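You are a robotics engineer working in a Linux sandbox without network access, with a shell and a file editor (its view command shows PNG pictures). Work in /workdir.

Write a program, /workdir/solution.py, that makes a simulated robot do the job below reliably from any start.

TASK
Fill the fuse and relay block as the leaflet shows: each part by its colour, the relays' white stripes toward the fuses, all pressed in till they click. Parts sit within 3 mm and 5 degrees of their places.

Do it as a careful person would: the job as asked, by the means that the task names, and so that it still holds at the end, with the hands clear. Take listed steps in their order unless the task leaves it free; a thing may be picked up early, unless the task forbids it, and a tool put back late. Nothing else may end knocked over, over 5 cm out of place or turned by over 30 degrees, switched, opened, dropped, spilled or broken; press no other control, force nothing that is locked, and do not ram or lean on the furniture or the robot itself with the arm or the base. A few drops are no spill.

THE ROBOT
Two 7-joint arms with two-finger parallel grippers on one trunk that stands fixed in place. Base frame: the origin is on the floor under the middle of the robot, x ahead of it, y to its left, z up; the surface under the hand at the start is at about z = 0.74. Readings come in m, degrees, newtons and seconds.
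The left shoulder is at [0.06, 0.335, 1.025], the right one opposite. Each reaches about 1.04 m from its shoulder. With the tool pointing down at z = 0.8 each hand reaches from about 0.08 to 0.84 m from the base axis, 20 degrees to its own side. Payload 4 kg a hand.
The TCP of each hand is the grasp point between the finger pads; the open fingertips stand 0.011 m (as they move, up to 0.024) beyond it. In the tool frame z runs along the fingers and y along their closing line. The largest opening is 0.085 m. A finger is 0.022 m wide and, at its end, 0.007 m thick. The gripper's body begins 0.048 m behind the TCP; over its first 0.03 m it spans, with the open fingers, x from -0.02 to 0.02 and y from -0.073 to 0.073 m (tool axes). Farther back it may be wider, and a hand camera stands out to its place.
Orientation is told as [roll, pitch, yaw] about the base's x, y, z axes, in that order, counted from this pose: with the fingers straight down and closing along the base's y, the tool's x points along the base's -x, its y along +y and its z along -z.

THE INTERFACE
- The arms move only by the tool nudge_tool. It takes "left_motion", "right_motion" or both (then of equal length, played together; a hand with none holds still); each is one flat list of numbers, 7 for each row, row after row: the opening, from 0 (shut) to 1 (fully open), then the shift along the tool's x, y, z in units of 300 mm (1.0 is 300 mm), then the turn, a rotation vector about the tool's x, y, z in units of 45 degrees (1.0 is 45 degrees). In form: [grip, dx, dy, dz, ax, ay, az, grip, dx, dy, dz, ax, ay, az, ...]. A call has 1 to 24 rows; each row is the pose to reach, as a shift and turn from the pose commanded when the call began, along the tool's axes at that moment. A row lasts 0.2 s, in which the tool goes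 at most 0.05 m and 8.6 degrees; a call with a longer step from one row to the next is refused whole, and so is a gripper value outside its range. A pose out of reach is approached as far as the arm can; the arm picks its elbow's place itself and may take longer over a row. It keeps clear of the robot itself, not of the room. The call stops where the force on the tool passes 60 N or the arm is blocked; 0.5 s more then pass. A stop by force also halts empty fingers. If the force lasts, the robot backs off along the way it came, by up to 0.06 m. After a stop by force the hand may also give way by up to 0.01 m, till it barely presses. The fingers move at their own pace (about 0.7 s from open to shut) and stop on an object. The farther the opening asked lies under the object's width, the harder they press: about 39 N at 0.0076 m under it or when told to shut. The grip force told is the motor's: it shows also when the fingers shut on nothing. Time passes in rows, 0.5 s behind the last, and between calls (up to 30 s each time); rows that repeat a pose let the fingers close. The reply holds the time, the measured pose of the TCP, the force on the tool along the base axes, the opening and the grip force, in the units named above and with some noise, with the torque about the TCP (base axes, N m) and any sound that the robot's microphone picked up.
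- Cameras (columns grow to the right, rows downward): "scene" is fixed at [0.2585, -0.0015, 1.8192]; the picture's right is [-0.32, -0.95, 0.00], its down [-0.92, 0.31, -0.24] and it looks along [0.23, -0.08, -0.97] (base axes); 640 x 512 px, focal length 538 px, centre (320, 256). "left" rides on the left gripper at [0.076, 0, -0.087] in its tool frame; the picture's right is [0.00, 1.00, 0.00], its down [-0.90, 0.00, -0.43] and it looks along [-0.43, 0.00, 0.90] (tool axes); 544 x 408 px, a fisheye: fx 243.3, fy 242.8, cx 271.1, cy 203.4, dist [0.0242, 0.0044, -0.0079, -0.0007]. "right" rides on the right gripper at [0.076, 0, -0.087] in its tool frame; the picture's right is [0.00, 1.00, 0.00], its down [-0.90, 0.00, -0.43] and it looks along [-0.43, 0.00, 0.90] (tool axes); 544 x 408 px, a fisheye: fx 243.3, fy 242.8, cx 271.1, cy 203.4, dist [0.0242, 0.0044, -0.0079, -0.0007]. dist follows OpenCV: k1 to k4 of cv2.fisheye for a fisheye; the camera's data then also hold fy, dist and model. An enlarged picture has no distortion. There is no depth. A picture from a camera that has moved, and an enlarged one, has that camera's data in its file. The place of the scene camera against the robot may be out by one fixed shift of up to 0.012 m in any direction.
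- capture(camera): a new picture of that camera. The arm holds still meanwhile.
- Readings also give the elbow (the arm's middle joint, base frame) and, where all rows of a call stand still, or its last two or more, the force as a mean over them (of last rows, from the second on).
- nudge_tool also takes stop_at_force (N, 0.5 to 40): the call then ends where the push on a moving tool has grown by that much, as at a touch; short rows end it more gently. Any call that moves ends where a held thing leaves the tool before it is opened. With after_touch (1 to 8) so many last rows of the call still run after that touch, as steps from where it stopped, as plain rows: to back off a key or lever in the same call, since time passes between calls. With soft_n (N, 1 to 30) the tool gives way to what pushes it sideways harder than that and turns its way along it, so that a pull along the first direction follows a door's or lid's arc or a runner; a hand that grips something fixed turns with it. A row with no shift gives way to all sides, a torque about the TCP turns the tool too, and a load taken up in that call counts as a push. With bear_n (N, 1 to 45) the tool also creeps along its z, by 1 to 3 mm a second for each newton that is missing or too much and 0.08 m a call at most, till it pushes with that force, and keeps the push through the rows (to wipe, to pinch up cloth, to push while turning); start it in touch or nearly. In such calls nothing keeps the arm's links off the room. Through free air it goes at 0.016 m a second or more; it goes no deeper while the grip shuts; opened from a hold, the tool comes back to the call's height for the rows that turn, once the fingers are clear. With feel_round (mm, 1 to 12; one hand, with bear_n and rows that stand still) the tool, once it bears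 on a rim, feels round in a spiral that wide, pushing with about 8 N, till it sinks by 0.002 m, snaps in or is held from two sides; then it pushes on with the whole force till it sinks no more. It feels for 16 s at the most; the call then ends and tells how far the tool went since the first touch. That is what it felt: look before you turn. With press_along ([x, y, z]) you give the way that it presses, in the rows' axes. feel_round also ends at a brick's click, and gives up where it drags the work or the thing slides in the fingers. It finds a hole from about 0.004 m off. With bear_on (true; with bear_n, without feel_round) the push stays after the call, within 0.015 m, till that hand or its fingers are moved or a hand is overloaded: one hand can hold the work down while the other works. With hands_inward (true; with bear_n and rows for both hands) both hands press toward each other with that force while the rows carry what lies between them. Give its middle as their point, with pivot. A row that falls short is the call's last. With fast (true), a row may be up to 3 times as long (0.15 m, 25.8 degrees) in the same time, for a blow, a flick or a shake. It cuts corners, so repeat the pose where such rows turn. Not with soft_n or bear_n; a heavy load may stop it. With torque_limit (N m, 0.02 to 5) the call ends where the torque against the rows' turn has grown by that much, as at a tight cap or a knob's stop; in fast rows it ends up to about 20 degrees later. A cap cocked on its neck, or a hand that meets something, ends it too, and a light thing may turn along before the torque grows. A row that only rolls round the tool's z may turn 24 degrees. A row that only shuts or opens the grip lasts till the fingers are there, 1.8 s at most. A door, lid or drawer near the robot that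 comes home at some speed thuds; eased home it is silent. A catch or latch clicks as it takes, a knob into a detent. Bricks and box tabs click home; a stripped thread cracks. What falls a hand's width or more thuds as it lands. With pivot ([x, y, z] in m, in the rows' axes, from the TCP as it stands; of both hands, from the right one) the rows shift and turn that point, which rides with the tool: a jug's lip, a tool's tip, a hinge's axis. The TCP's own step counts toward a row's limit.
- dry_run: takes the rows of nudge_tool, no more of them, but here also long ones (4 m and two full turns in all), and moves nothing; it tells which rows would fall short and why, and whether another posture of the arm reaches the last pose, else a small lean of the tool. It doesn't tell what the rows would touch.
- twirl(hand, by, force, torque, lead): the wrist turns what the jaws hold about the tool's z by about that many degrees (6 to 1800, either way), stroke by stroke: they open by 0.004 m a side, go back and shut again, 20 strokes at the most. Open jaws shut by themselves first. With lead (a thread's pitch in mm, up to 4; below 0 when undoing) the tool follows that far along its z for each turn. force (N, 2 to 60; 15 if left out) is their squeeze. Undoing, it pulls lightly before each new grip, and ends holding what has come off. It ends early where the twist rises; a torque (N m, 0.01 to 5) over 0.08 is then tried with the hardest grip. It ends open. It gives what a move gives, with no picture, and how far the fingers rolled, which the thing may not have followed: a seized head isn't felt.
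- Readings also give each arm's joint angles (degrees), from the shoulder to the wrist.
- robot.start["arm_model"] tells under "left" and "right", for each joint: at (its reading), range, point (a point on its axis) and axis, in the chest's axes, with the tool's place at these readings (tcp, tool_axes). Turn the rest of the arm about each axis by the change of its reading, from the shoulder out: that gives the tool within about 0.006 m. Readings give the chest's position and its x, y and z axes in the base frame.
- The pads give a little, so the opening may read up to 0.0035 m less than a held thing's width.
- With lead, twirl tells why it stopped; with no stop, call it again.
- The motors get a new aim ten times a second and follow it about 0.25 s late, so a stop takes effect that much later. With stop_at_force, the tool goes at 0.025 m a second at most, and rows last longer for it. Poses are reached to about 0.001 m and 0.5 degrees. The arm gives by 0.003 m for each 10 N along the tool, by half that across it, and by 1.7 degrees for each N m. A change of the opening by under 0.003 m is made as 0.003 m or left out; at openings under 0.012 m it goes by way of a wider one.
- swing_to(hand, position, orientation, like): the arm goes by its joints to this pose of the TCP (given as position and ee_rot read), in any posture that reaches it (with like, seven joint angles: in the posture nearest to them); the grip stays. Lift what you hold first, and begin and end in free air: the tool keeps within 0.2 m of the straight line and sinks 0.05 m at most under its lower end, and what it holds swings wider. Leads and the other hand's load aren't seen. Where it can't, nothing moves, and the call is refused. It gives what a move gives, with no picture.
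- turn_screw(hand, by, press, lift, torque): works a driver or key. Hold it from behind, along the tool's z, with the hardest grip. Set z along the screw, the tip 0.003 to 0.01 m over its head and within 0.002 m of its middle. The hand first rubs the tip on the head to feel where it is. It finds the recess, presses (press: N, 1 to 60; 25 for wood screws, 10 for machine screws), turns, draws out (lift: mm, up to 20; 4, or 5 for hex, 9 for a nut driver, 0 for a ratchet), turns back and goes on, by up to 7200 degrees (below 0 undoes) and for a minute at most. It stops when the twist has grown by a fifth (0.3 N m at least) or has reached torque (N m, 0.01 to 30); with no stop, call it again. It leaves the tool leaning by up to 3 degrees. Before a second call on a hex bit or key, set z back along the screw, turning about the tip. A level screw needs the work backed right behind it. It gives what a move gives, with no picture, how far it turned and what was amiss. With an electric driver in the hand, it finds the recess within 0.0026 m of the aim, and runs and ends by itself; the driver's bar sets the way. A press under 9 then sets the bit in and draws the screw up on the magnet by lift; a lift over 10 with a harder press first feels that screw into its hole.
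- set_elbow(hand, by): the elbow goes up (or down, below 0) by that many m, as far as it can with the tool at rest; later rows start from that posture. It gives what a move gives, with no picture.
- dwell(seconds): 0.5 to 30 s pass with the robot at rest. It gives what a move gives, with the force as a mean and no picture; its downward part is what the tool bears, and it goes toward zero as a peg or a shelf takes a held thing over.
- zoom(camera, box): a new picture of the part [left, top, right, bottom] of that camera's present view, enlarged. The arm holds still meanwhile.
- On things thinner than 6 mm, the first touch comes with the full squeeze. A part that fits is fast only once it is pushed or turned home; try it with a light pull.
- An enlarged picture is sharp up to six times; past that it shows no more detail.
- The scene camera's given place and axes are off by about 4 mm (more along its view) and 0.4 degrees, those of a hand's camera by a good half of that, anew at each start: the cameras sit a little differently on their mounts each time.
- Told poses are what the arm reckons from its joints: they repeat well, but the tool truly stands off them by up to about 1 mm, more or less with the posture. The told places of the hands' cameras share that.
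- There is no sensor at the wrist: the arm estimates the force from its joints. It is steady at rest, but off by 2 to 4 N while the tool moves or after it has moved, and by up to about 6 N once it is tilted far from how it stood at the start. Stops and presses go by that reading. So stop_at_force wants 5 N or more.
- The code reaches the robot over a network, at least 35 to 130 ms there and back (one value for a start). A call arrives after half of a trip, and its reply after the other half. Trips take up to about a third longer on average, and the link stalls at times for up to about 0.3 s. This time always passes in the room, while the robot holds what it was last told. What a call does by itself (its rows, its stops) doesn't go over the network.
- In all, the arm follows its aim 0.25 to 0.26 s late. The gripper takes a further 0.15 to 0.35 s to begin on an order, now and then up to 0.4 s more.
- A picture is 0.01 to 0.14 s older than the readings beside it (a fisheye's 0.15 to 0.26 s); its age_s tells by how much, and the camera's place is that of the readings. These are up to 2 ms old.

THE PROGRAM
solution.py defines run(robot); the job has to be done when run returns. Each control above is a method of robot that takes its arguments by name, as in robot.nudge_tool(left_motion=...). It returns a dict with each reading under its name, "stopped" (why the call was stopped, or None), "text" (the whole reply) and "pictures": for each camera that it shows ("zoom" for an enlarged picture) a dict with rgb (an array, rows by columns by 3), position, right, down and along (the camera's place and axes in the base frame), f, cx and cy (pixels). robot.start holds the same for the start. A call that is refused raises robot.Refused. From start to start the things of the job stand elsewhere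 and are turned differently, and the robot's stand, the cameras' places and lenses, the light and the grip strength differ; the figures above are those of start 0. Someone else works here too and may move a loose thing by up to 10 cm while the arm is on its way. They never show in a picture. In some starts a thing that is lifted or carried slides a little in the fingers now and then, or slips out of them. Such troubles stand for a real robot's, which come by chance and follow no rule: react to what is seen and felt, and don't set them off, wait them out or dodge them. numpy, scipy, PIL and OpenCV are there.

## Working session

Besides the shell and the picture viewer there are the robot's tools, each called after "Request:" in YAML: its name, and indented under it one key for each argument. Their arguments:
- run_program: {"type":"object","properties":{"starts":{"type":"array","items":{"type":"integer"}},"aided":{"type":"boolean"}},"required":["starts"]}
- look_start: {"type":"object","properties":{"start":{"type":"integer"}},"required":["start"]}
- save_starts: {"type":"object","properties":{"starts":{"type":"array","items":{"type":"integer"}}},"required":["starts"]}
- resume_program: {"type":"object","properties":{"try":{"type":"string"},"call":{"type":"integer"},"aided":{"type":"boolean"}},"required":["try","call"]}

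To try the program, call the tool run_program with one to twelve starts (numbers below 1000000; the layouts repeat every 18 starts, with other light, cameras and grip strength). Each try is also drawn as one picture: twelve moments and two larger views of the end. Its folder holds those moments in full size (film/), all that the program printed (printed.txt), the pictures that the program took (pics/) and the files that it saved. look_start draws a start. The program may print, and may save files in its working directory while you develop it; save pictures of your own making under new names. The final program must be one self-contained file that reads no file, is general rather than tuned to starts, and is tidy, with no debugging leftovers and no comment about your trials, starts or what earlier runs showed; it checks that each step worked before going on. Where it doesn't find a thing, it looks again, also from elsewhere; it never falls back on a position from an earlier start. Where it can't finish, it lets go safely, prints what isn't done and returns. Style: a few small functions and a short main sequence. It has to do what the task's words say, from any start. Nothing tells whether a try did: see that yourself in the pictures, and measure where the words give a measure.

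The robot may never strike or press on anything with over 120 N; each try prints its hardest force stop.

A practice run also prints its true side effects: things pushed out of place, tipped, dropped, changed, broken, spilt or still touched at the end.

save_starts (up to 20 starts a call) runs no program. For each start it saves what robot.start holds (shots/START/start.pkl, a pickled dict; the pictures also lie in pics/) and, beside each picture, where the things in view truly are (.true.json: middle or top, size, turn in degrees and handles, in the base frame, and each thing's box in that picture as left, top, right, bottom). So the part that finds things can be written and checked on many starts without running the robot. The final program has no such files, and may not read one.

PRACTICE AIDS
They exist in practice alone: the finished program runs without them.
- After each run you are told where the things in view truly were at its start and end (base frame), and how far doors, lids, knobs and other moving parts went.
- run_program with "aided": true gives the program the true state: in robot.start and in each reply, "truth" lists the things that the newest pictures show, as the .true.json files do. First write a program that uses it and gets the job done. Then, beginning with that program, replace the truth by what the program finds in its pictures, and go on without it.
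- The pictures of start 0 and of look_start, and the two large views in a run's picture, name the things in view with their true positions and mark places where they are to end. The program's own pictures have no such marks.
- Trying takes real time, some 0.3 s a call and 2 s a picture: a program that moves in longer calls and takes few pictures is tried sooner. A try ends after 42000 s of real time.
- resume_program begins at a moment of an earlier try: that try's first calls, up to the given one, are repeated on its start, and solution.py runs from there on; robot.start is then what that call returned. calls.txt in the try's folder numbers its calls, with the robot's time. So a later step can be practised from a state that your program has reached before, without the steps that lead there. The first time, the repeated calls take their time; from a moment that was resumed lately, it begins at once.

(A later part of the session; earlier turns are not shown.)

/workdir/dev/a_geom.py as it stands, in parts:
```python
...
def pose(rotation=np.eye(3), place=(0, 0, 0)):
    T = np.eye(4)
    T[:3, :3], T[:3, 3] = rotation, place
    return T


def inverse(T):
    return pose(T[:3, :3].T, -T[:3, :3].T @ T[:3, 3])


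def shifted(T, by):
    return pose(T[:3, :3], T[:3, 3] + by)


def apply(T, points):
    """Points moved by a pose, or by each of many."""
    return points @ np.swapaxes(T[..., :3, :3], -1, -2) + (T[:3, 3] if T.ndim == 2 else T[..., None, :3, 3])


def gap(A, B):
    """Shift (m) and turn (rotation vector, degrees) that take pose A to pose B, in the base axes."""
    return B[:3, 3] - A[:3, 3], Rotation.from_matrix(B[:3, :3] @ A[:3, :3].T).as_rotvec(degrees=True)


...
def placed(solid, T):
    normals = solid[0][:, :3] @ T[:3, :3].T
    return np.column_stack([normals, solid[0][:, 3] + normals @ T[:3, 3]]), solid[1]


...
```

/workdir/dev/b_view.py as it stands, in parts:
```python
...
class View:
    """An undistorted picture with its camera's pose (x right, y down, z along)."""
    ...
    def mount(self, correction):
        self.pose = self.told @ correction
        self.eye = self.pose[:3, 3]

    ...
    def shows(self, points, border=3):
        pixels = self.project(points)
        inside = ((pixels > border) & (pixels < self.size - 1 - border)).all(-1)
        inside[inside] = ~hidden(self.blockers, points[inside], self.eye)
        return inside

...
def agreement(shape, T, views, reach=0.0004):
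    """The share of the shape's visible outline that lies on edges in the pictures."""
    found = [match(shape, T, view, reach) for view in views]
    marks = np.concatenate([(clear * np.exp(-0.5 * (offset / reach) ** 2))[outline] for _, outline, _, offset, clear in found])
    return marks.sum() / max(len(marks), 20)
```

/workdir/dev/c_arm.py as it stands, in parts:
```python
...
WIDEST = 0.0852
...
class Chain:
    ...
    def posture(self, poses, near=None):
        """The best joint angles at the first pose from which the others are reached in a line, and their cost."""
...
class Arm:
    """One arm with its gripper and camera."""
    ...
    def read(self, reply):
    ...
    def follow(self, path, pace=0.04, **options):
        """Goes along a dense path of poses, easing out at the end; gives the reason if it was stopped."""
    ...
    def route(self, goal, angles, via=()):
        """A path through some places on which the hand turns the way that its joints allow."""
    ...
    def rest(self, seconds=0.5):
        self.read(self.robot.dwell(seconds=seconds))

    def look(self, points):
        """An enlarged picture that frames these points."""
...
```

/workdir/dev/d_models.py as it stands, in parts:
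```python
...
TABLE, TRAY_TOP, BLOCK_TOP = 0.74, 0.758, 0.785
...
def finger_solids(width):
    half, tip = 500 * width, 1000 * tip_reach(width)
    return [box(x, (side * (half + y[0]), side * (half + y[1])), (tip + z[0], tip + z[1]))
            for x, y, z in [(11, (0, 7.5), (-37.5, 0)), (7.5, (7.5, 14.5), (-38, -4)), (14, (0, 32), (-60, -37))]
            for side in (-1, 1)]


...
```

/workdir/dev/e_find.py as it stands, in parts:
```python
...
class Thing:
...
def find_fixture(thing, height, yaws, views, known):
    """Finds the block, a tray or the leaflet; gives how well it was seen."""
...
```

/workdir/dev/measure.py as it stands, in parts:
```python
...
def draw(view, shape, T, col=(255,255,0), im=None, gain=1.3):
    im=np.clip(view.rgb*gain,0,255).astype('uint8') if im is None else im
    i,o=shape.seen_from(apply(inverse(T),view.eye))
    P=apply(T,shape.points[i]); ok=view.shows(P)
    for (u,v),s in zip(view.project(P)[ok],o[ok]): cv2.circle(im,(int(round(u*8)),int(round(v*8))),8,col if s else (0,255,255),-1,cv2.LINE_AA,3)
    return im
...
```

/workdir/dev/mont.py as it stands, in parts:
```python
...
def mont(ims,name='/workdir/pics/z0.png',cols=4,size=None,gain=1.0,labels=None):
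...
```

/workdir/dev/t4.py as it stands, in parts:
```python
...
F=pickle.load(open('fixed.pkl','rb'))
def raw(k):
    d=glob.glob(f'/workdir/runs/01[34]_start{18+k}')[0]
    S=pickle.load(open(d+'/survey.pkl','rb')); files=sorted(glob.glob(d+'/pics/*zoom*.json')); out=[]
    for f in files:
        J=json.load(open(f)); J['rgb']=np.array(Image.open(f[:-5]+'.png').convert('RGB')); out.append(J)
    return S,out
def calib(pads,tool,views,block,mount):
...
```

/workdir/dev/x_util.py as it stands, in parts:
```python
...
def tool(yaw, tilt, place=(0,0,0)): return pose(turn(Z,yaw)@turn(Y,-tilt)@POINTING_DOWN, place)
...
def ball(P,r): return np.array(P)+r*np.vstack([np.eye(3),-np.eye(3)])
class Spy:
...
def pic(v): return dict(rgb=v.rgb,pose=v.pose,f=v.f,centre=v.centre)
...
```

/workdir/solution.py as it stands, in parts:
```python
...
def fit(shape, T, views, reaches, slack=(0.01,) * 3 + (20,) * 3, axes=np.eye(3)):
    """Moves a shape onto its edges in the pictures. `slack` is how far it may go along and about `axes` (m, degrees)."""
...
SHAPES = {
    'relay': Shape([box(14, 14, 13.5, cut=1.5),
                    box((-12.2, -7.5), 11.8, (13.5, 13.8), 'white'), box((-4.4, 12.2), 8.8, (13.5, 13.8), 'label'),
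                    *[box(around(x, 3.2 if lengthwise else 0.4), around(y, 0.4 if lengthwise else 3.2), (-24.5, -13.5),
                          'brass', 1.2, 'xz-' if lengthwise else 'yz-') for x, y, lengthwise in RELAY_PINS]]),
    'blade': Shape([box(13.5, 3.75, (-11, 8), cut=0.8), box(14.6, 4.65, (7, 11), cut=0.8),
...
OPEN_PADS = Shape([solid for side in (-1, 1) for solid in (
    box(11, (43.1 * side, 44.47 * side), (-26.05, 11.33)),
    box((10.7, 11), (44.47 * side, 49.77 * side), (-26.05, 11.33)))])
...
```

View /workdir/pics/z0.png

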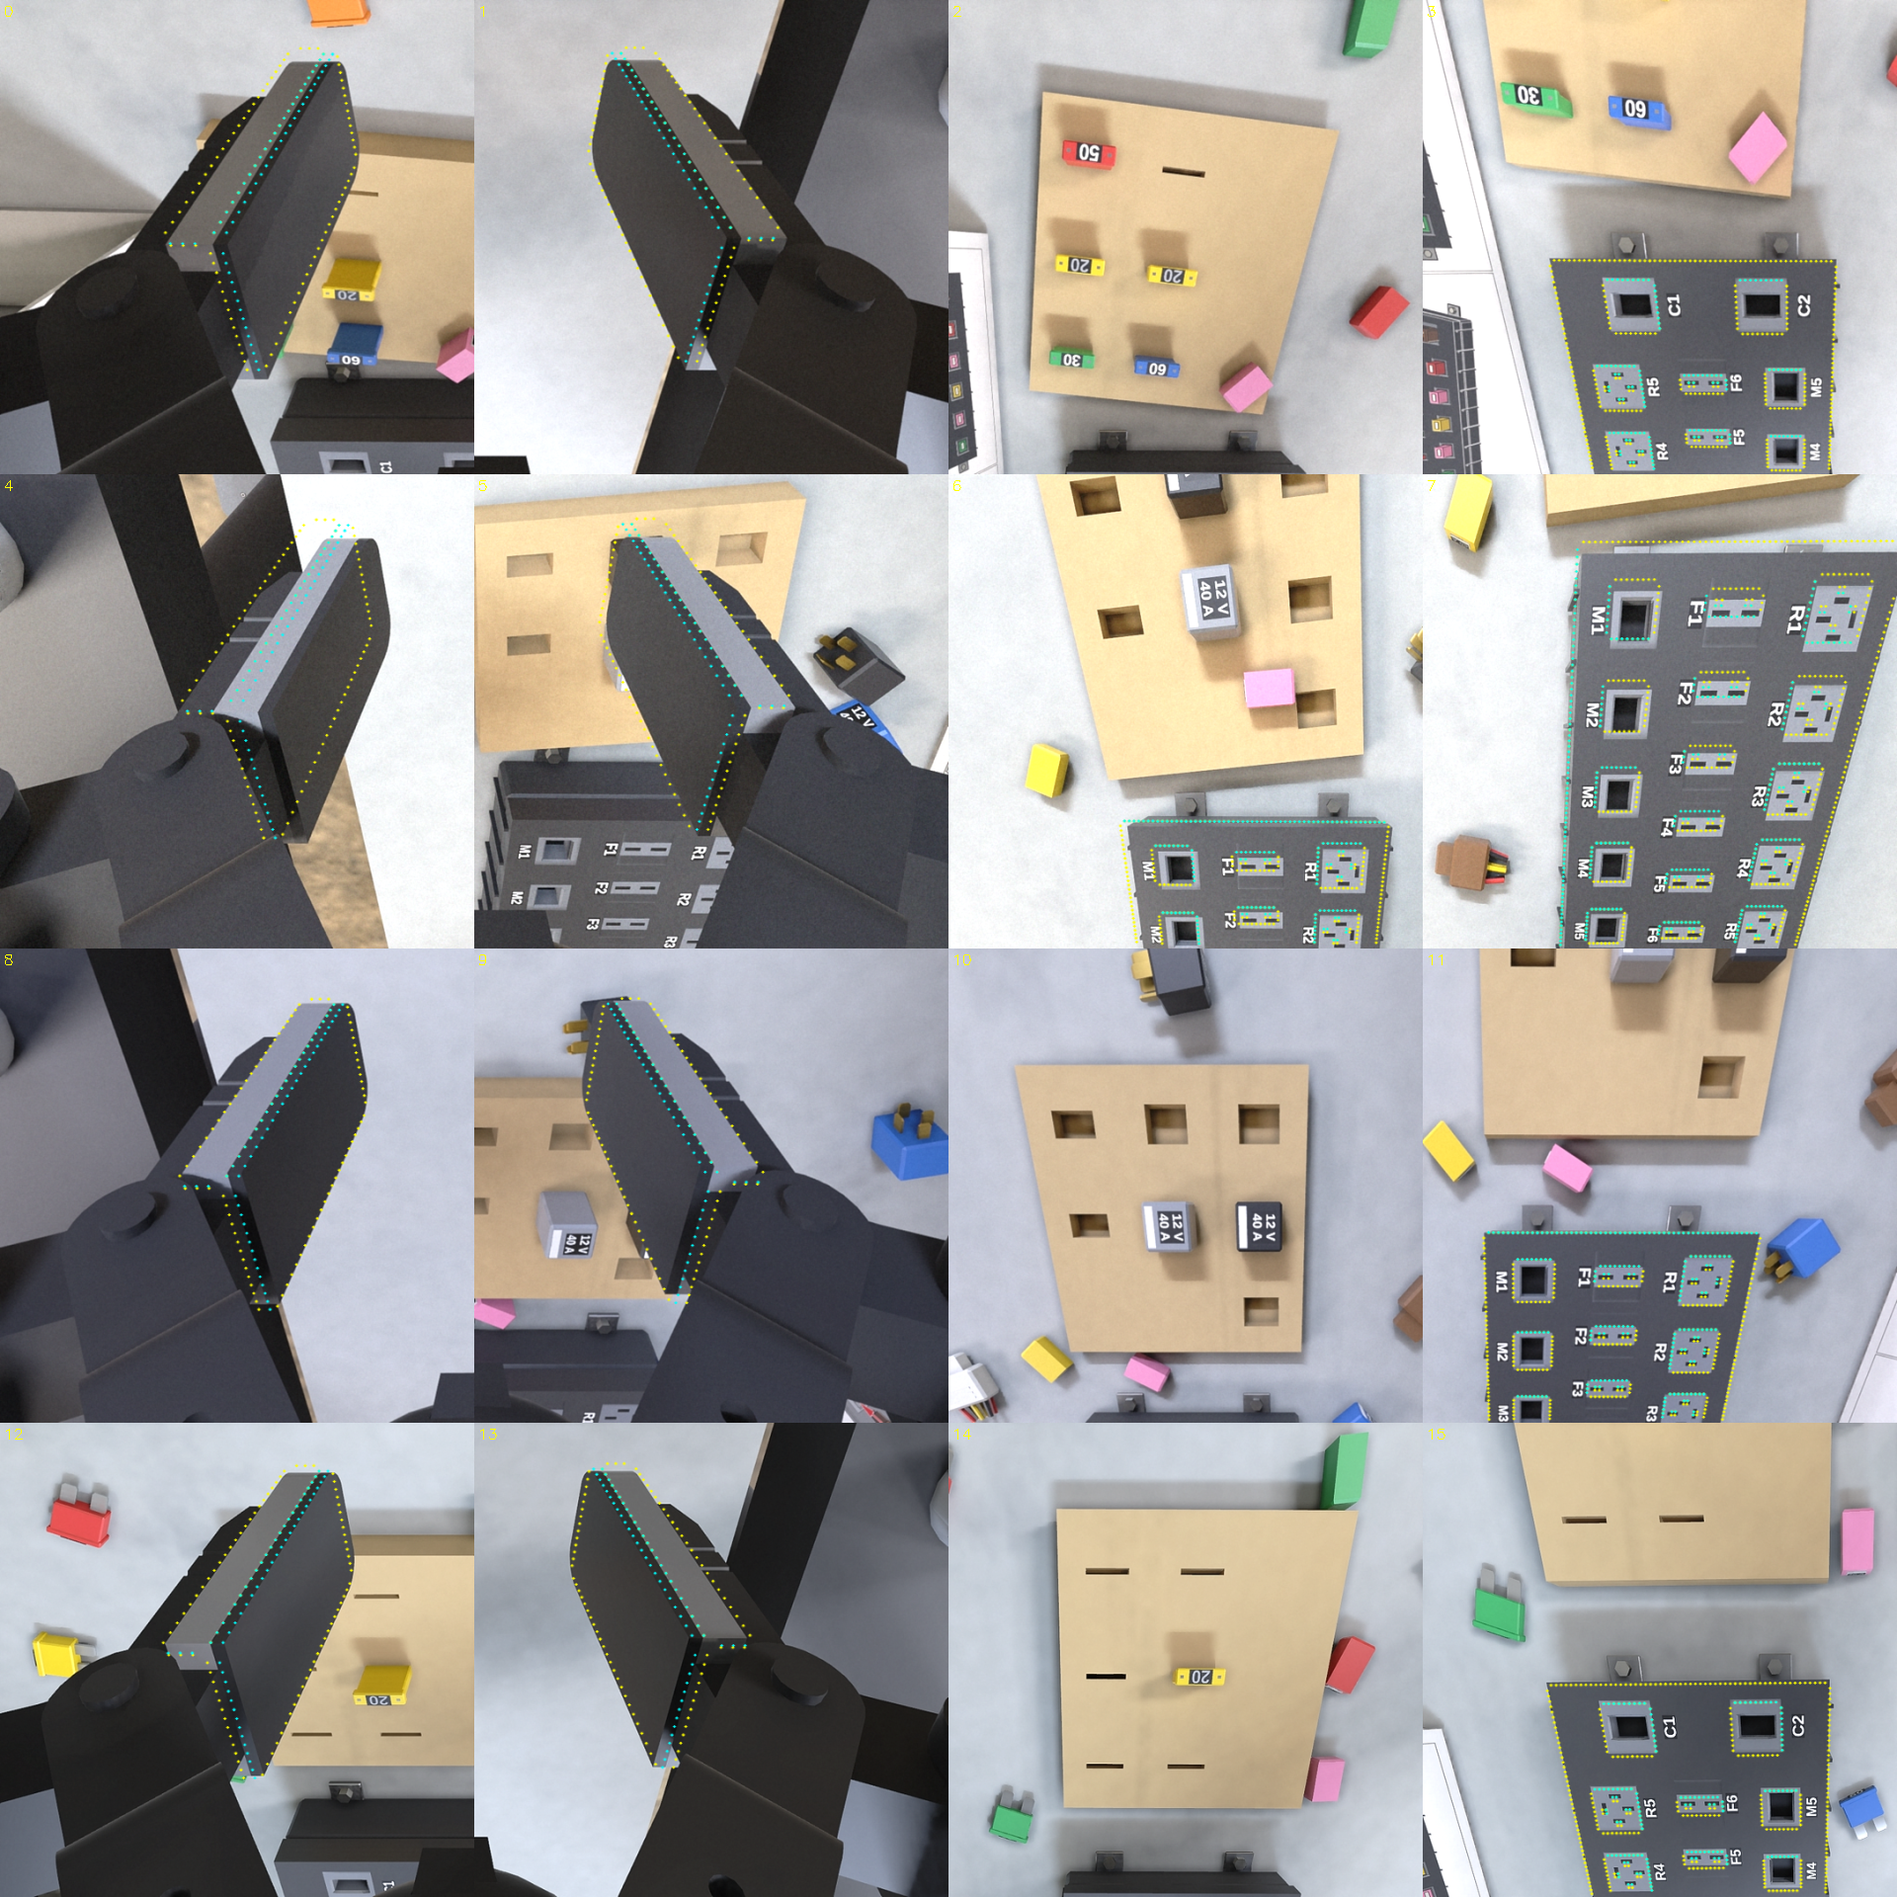

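```bash
cd /workdir/dev; cat > t5.py <<'E'
exec(open('t4.py').read().split("if __name__")[0])
import time
ims=[]
for k in range(18):
  print(k,end=' ')
  S,P=raw(k); p=F[k][0][2][:2,3]; B=pose(place=[.585 if p[0]<.61 else .635,min((-.056,.044,.094,.144),key=lambda y:abs(y-p[1])),BLOCK_TOP])
  for a in (0,1):
    vs=[View(J) for J in P[14*a:14*a+14]]; t=S['views'][12*a]
    cam=inverse(t['tool'])@vs[2].told; tool=vs[0].told@inverse(cam)
    for v in vs[2:]: v.blockers=[placed(s,v.told@inverse(cam)) for s in finger_solids(WIDEST)]
    c=[fit(OPEN_PADS,shifted(tool,np.array(d)),vs[:2],[.0015,.001,.001,.0006,.0004,.0004],(0.005,)*3+(0.2,)*3) for d in itertools.product((-.003,0,.003),repeat=3)]
    ag=[agreement(OPEN_PADS,T,vs[:2],.0002) for T in c]; seen=c[np.argmax(ag)]
    m0=inverse(vs[0].told)@tool@inverse(seen)@vs[0].told
    for v in vs: v.mount(m0)
    use=[v for v in vs[2:] if v.shows(apply(B,SHAPES['block'].points)).sum()>150]
    best=max((fit(SHAPES['block'],shifted(B,[dx,dy,0]),use,[.002,.001,.001,.0006,.0004,.0004],FLAT) for dx in (-.002,.002) for dy in (-.003,0,.003)),key=lambda T:agreement(SHAPES['block'],T,use))
    m,T,dr=calib(vs[:2],tool,use,best,m0)
    print('LR'[a],(m0[:3,3]*1e3).round(1),round(max(ag),2),(np.array(ag)>max(ag)-.02).sum(),(gap(B,best)[0]*1e3).round(1)[:2],'>',(gap(B,T)[0]*1e3).round(1),round(gap(B,T)[1][2],2),end=' ')
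    if k in (2,4,10,17):
        for v in vs[:2]: ims.append(draw(v,OPEN_PADS,tool))
  print()
mont(ims,cols=4,size=400)
E
time python t5.py
```

```text
0 L [ 0.9 -0.2 -4.4] 0.68 2 [ 0. -0.] > [0.1 0.9 0.8] -0.23 R [ 1.6 -0.9  1.9] 0.61 2 [ 0.7 -0. ] > [ 0.4 -0.9  0.3] 0.01 
1 L [ 0.2  2.5 -1.8] 0.71 2 [-0.2 -0.7] > [ 0.3 -1.  -0.4] -0.21 R [ 1.7 -1.6  1.5] 0.66 3 [-0.5 -0.4] > [-0.6 -1.7 -0.3] -0.03 
2 L [-0.5 -0.4 -4.6] 0.6 2 [0.8 0.1] > [0.3 0.1 0.9] 0.03 R [-0.5  0.2 -1.4] 0.65 1 [ 0.5 -1.6] > [ 0.5 -2.5 -0.3] -0.03 
3 L [-1.7  0.   0.9] 0.66 4 [-0.4 -0.7] > [-0.6 -0.7 -0.1] -0.11 R [3.9 3.  0.1] 0.62 1 [-0.4 -0.4] > [-0.8 -1.1  0. ] -0.01 
4 L [-3.2 -1.2 -2.7] 0.62 1 [ 0.5 -1.3] > [ 0.  -0.2 -0. ] -0.05 R [2.  1.5 5.2] 0.66 2 [-0.2 -1.2] > [ 0.2 -2.4  1.5] -0.11 
5 L [-0.3  1.4  3. ] 0.7 1 [1.  0.8] > [0.8 0.8 0.5] 0.01 R [ 0.7 -1.2  1.8] 0.68 2 [ 0.  -0.3] > [ 0.3 -2.2  0.1] -0.05 
6 L [-1.4 -0.1 -1.3] 0.65 3 [1.  0.6] > [0.2 1.2 0.4] -0.19 R [-0.1 -0.6 -1.2] 0.63 2 [0.3 0.5] > [-0.1 -0.1  0.8] 0.04 
7 L [ 0.3  0.9 -3.8] 0.65 2 [0.7 1.5] > [1.2 1.3 1.1] 0.2 R [ 1.5  1.2 -1.7] 0.7 1 [-0.5 -0.5] > [ 0.1 -0.7  0.5] -0.05 
8 L [ 0.9 -1.9 -3.1] 0.64 1 [-0.2  0.3] > [0.1 0.8 0.2] -0.15 R [0.3 1.4 1.2] 0.64 3 [ 0.7 -0.4] > [-0.7  0.2  0.9] -0.01 
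9 L [-2.2  0.8 -1.6] 0.64 1 [ 0.9 -0.4] > [0.1 0.2 0. ] -0.0 R [ 2.2 -1.9  1.7] 0.71 1 [ 0.8 -1.2] > [-0.1 -1.  -0. ] 0.04 
10 L [ 0.6  0.2 -3.8] 0.66 2 [ 0.3 -1.2] > [0.5 0.2 1.1] -0.29 R [ 3.8  3.4 -1.1] 0.62 2 [-0.1 -2.1] > [ 0.6 -2.   0.6] -0.02 
11 L [-2.  -1.9 -2.3] 0.63 3 [-0.1  0.8] > [0.7 0.3 0.4] 0.02 R [-0.1 -1.9 -0.4] 0.66 2 [-0.4 -1.4] > [-0.1 -2.1 -0. ] 0.04 
12 L [ 1.2 -0.3 -2.9] 0.66 2 [ 0.  -0.3] > [-0.4 -0.   0.5] 0.01 R [-0.1 -0.5  1.4] 0.67 3 [-0.5 -1.6] > [ 0.5 -2.5  0.1] 0.07 
13 L [-1.5 -0.7 -3.4] 0.72 2 [-0.7 -0.1] > [0.2 1.4 0.7] -0.05 R [ 1.4 -0.2 -1.3] 0.69 1 [ 0.1 -0.7] > [-0.1 -0.6  0.7] -0.03 
14 L [ 0.7 -0.9 -1.7] 0.62 1 [0.5 0.6] > [0.3 0.1 0.4] -0.03 R [ 1.4 -1.8 -2.1] 0.66 1 [-0.8  0.1] > [-0.4 -1.   0.7] 0.05 
15 L [-3.  -0.2 -1.4] 0.69 1 [0.5 0.2] > [-0.1  0.1 -0.3] 0.02 R [ 1.  -2.2 -0.6] 0.73 1 [-0.1 -1. ] > [-0.4 -1.   0.4] -0.01 
16 L [ 1.4  0.2 -3.2] 0.63 3 [0.3 0.2] > [0.2 0.9 0.5] 0.1 R [ 0.4 -0.4 -1.5] 0.61 3 [-0.3 -0.2] > [-0.1 -1.   0.2] -0.01 
17 L [-1.6 -0.6  5.2] 0.69 1 [-0.3  0.1] > [-0.1  0.2  0.5] -0.12 R [ 1.8  0.9 -3.3] 0.71 1 [-0.1 -1.8] > [ 0.2 -2.4  0.3] 0.13 
real	2m14.482s
user	3m42.381s
sys	0m0.605s
```

View /workdir/pics/z0.png

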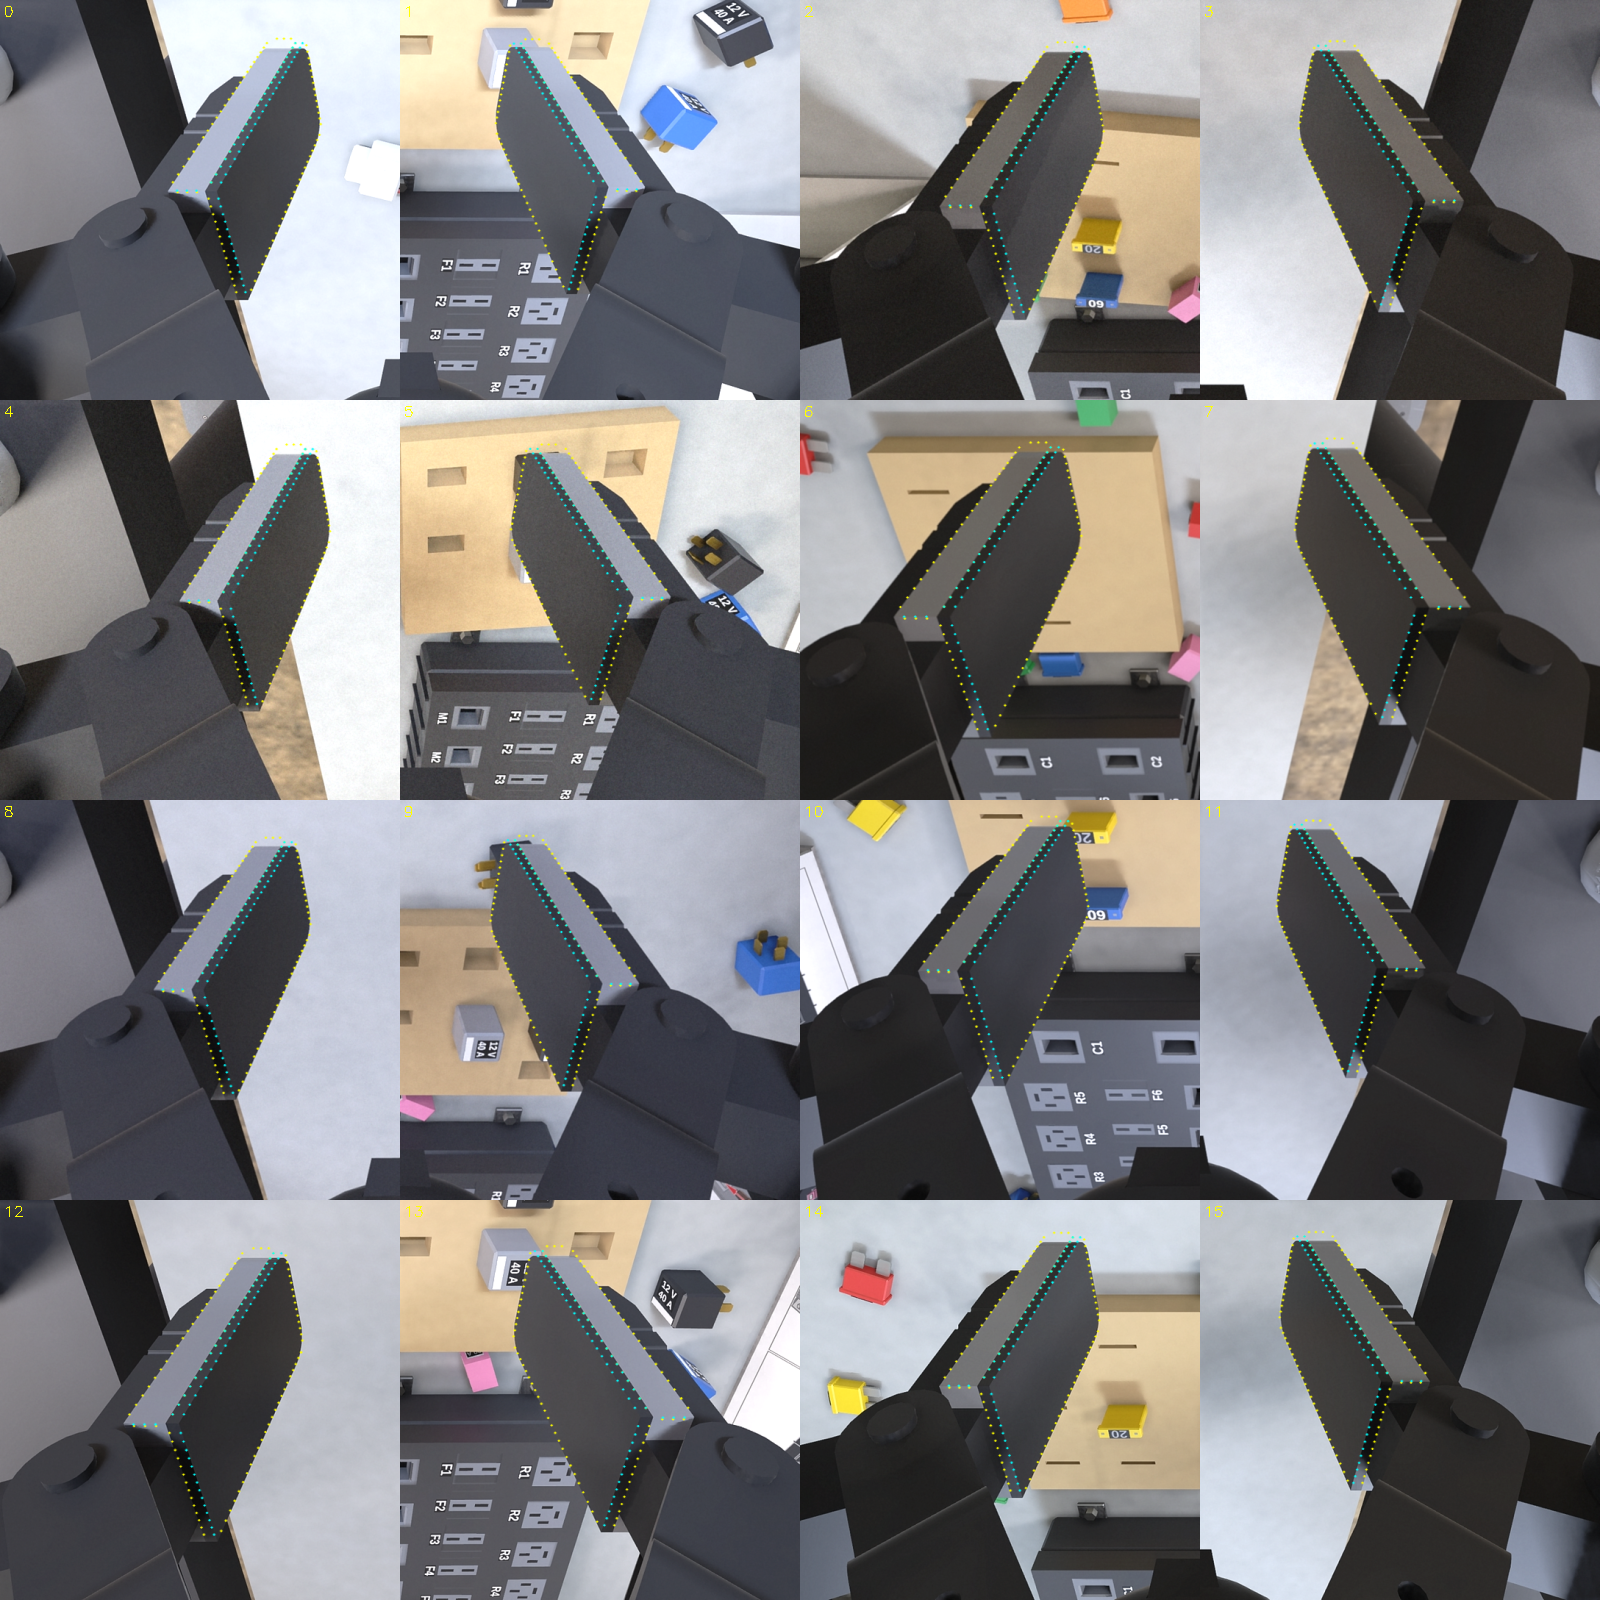

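```bash
cd /workdir/dev; cat > e12.py <<'E'
def go(A,G):
    q,c=A.chain.posture([G],A.angles); r=A.follow(A.route(G,q))
    if r or np.linalg.norm(gap(A.pose,G)[0])>.003 or c>1.5: print(r,gap(A.pose,G),A.angles,q.round(),round(c,2),A.reply['time'])
def run(robot):
    robot=Spy(robot)
    arms=Arm(robot,'left'),Arm(robot,'right')
    for A in arms:
        s=A.chain.side
        go(A,tool(-90*s,0,[.45,s*.5,1.0]))
    out=[];vs=[]
    def shot(A,P,tag):
        v=A.look(P); v.blockers=[placed(s,A.pose) for s in finger_solids(WIDEST)]; vs.append(v)
        out.append(dict(pic(v),tool=A.pose,arm=A.name,tag=tag))
    for A in arms:
        s=A.chain.side; A.rest()
        c=OPEN_PADS.corners
        for side in (-1,1): shot(A,apply(A.pose,np.vstack([c[c[:,1]*side>0]+d for d in (.005,-.005)])),'pad'); vs.pop()
        for xs,y in ((.68,.44),(.52,.32),(.66,.2),(.52,.08),(.62,-.04)):
            G=tool(-90*s,0,[xs,s*y,1.0]); go(A,G); A.rest()
            for x in (.40,.60,.80): shot(A,ball([x,s*(y+.05),.75],.13),'survey')
        if A is arms[0]:
            B=Thing('block','black'); print(find_fixture(B,BLOCK_TOP,range(0,360,5),vs,[]),B.pose[:3,3])
        c=apply(B.pose,np.array([0,-.024,0]))
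        for yaw,dx,dy in ((-20,.0,-.05),(-170,-.06,.05)):
            G=tool(yaw*s,0,[c[0]+dx,c[1]+dy*s,.96]); go(A,G); A.rest()
            for y in (-.07,.07): shot(A,ball(c+y*Y,.11),'cal')
        go(A,tool(-90*s,0,[.45,s*.5,1.0]))
    print(A.reply['time'])
    pickle.dump(dict(views=out,start={k:v for k,v in robot.start.items() if k!='pictures'}),open('survey.pkl','wb'))
E
cat a_geom.py b_view.py c_arm.py d_models.py e_find.py x_util.py e12.py > ../solution.py
```

```text
(no output)
```

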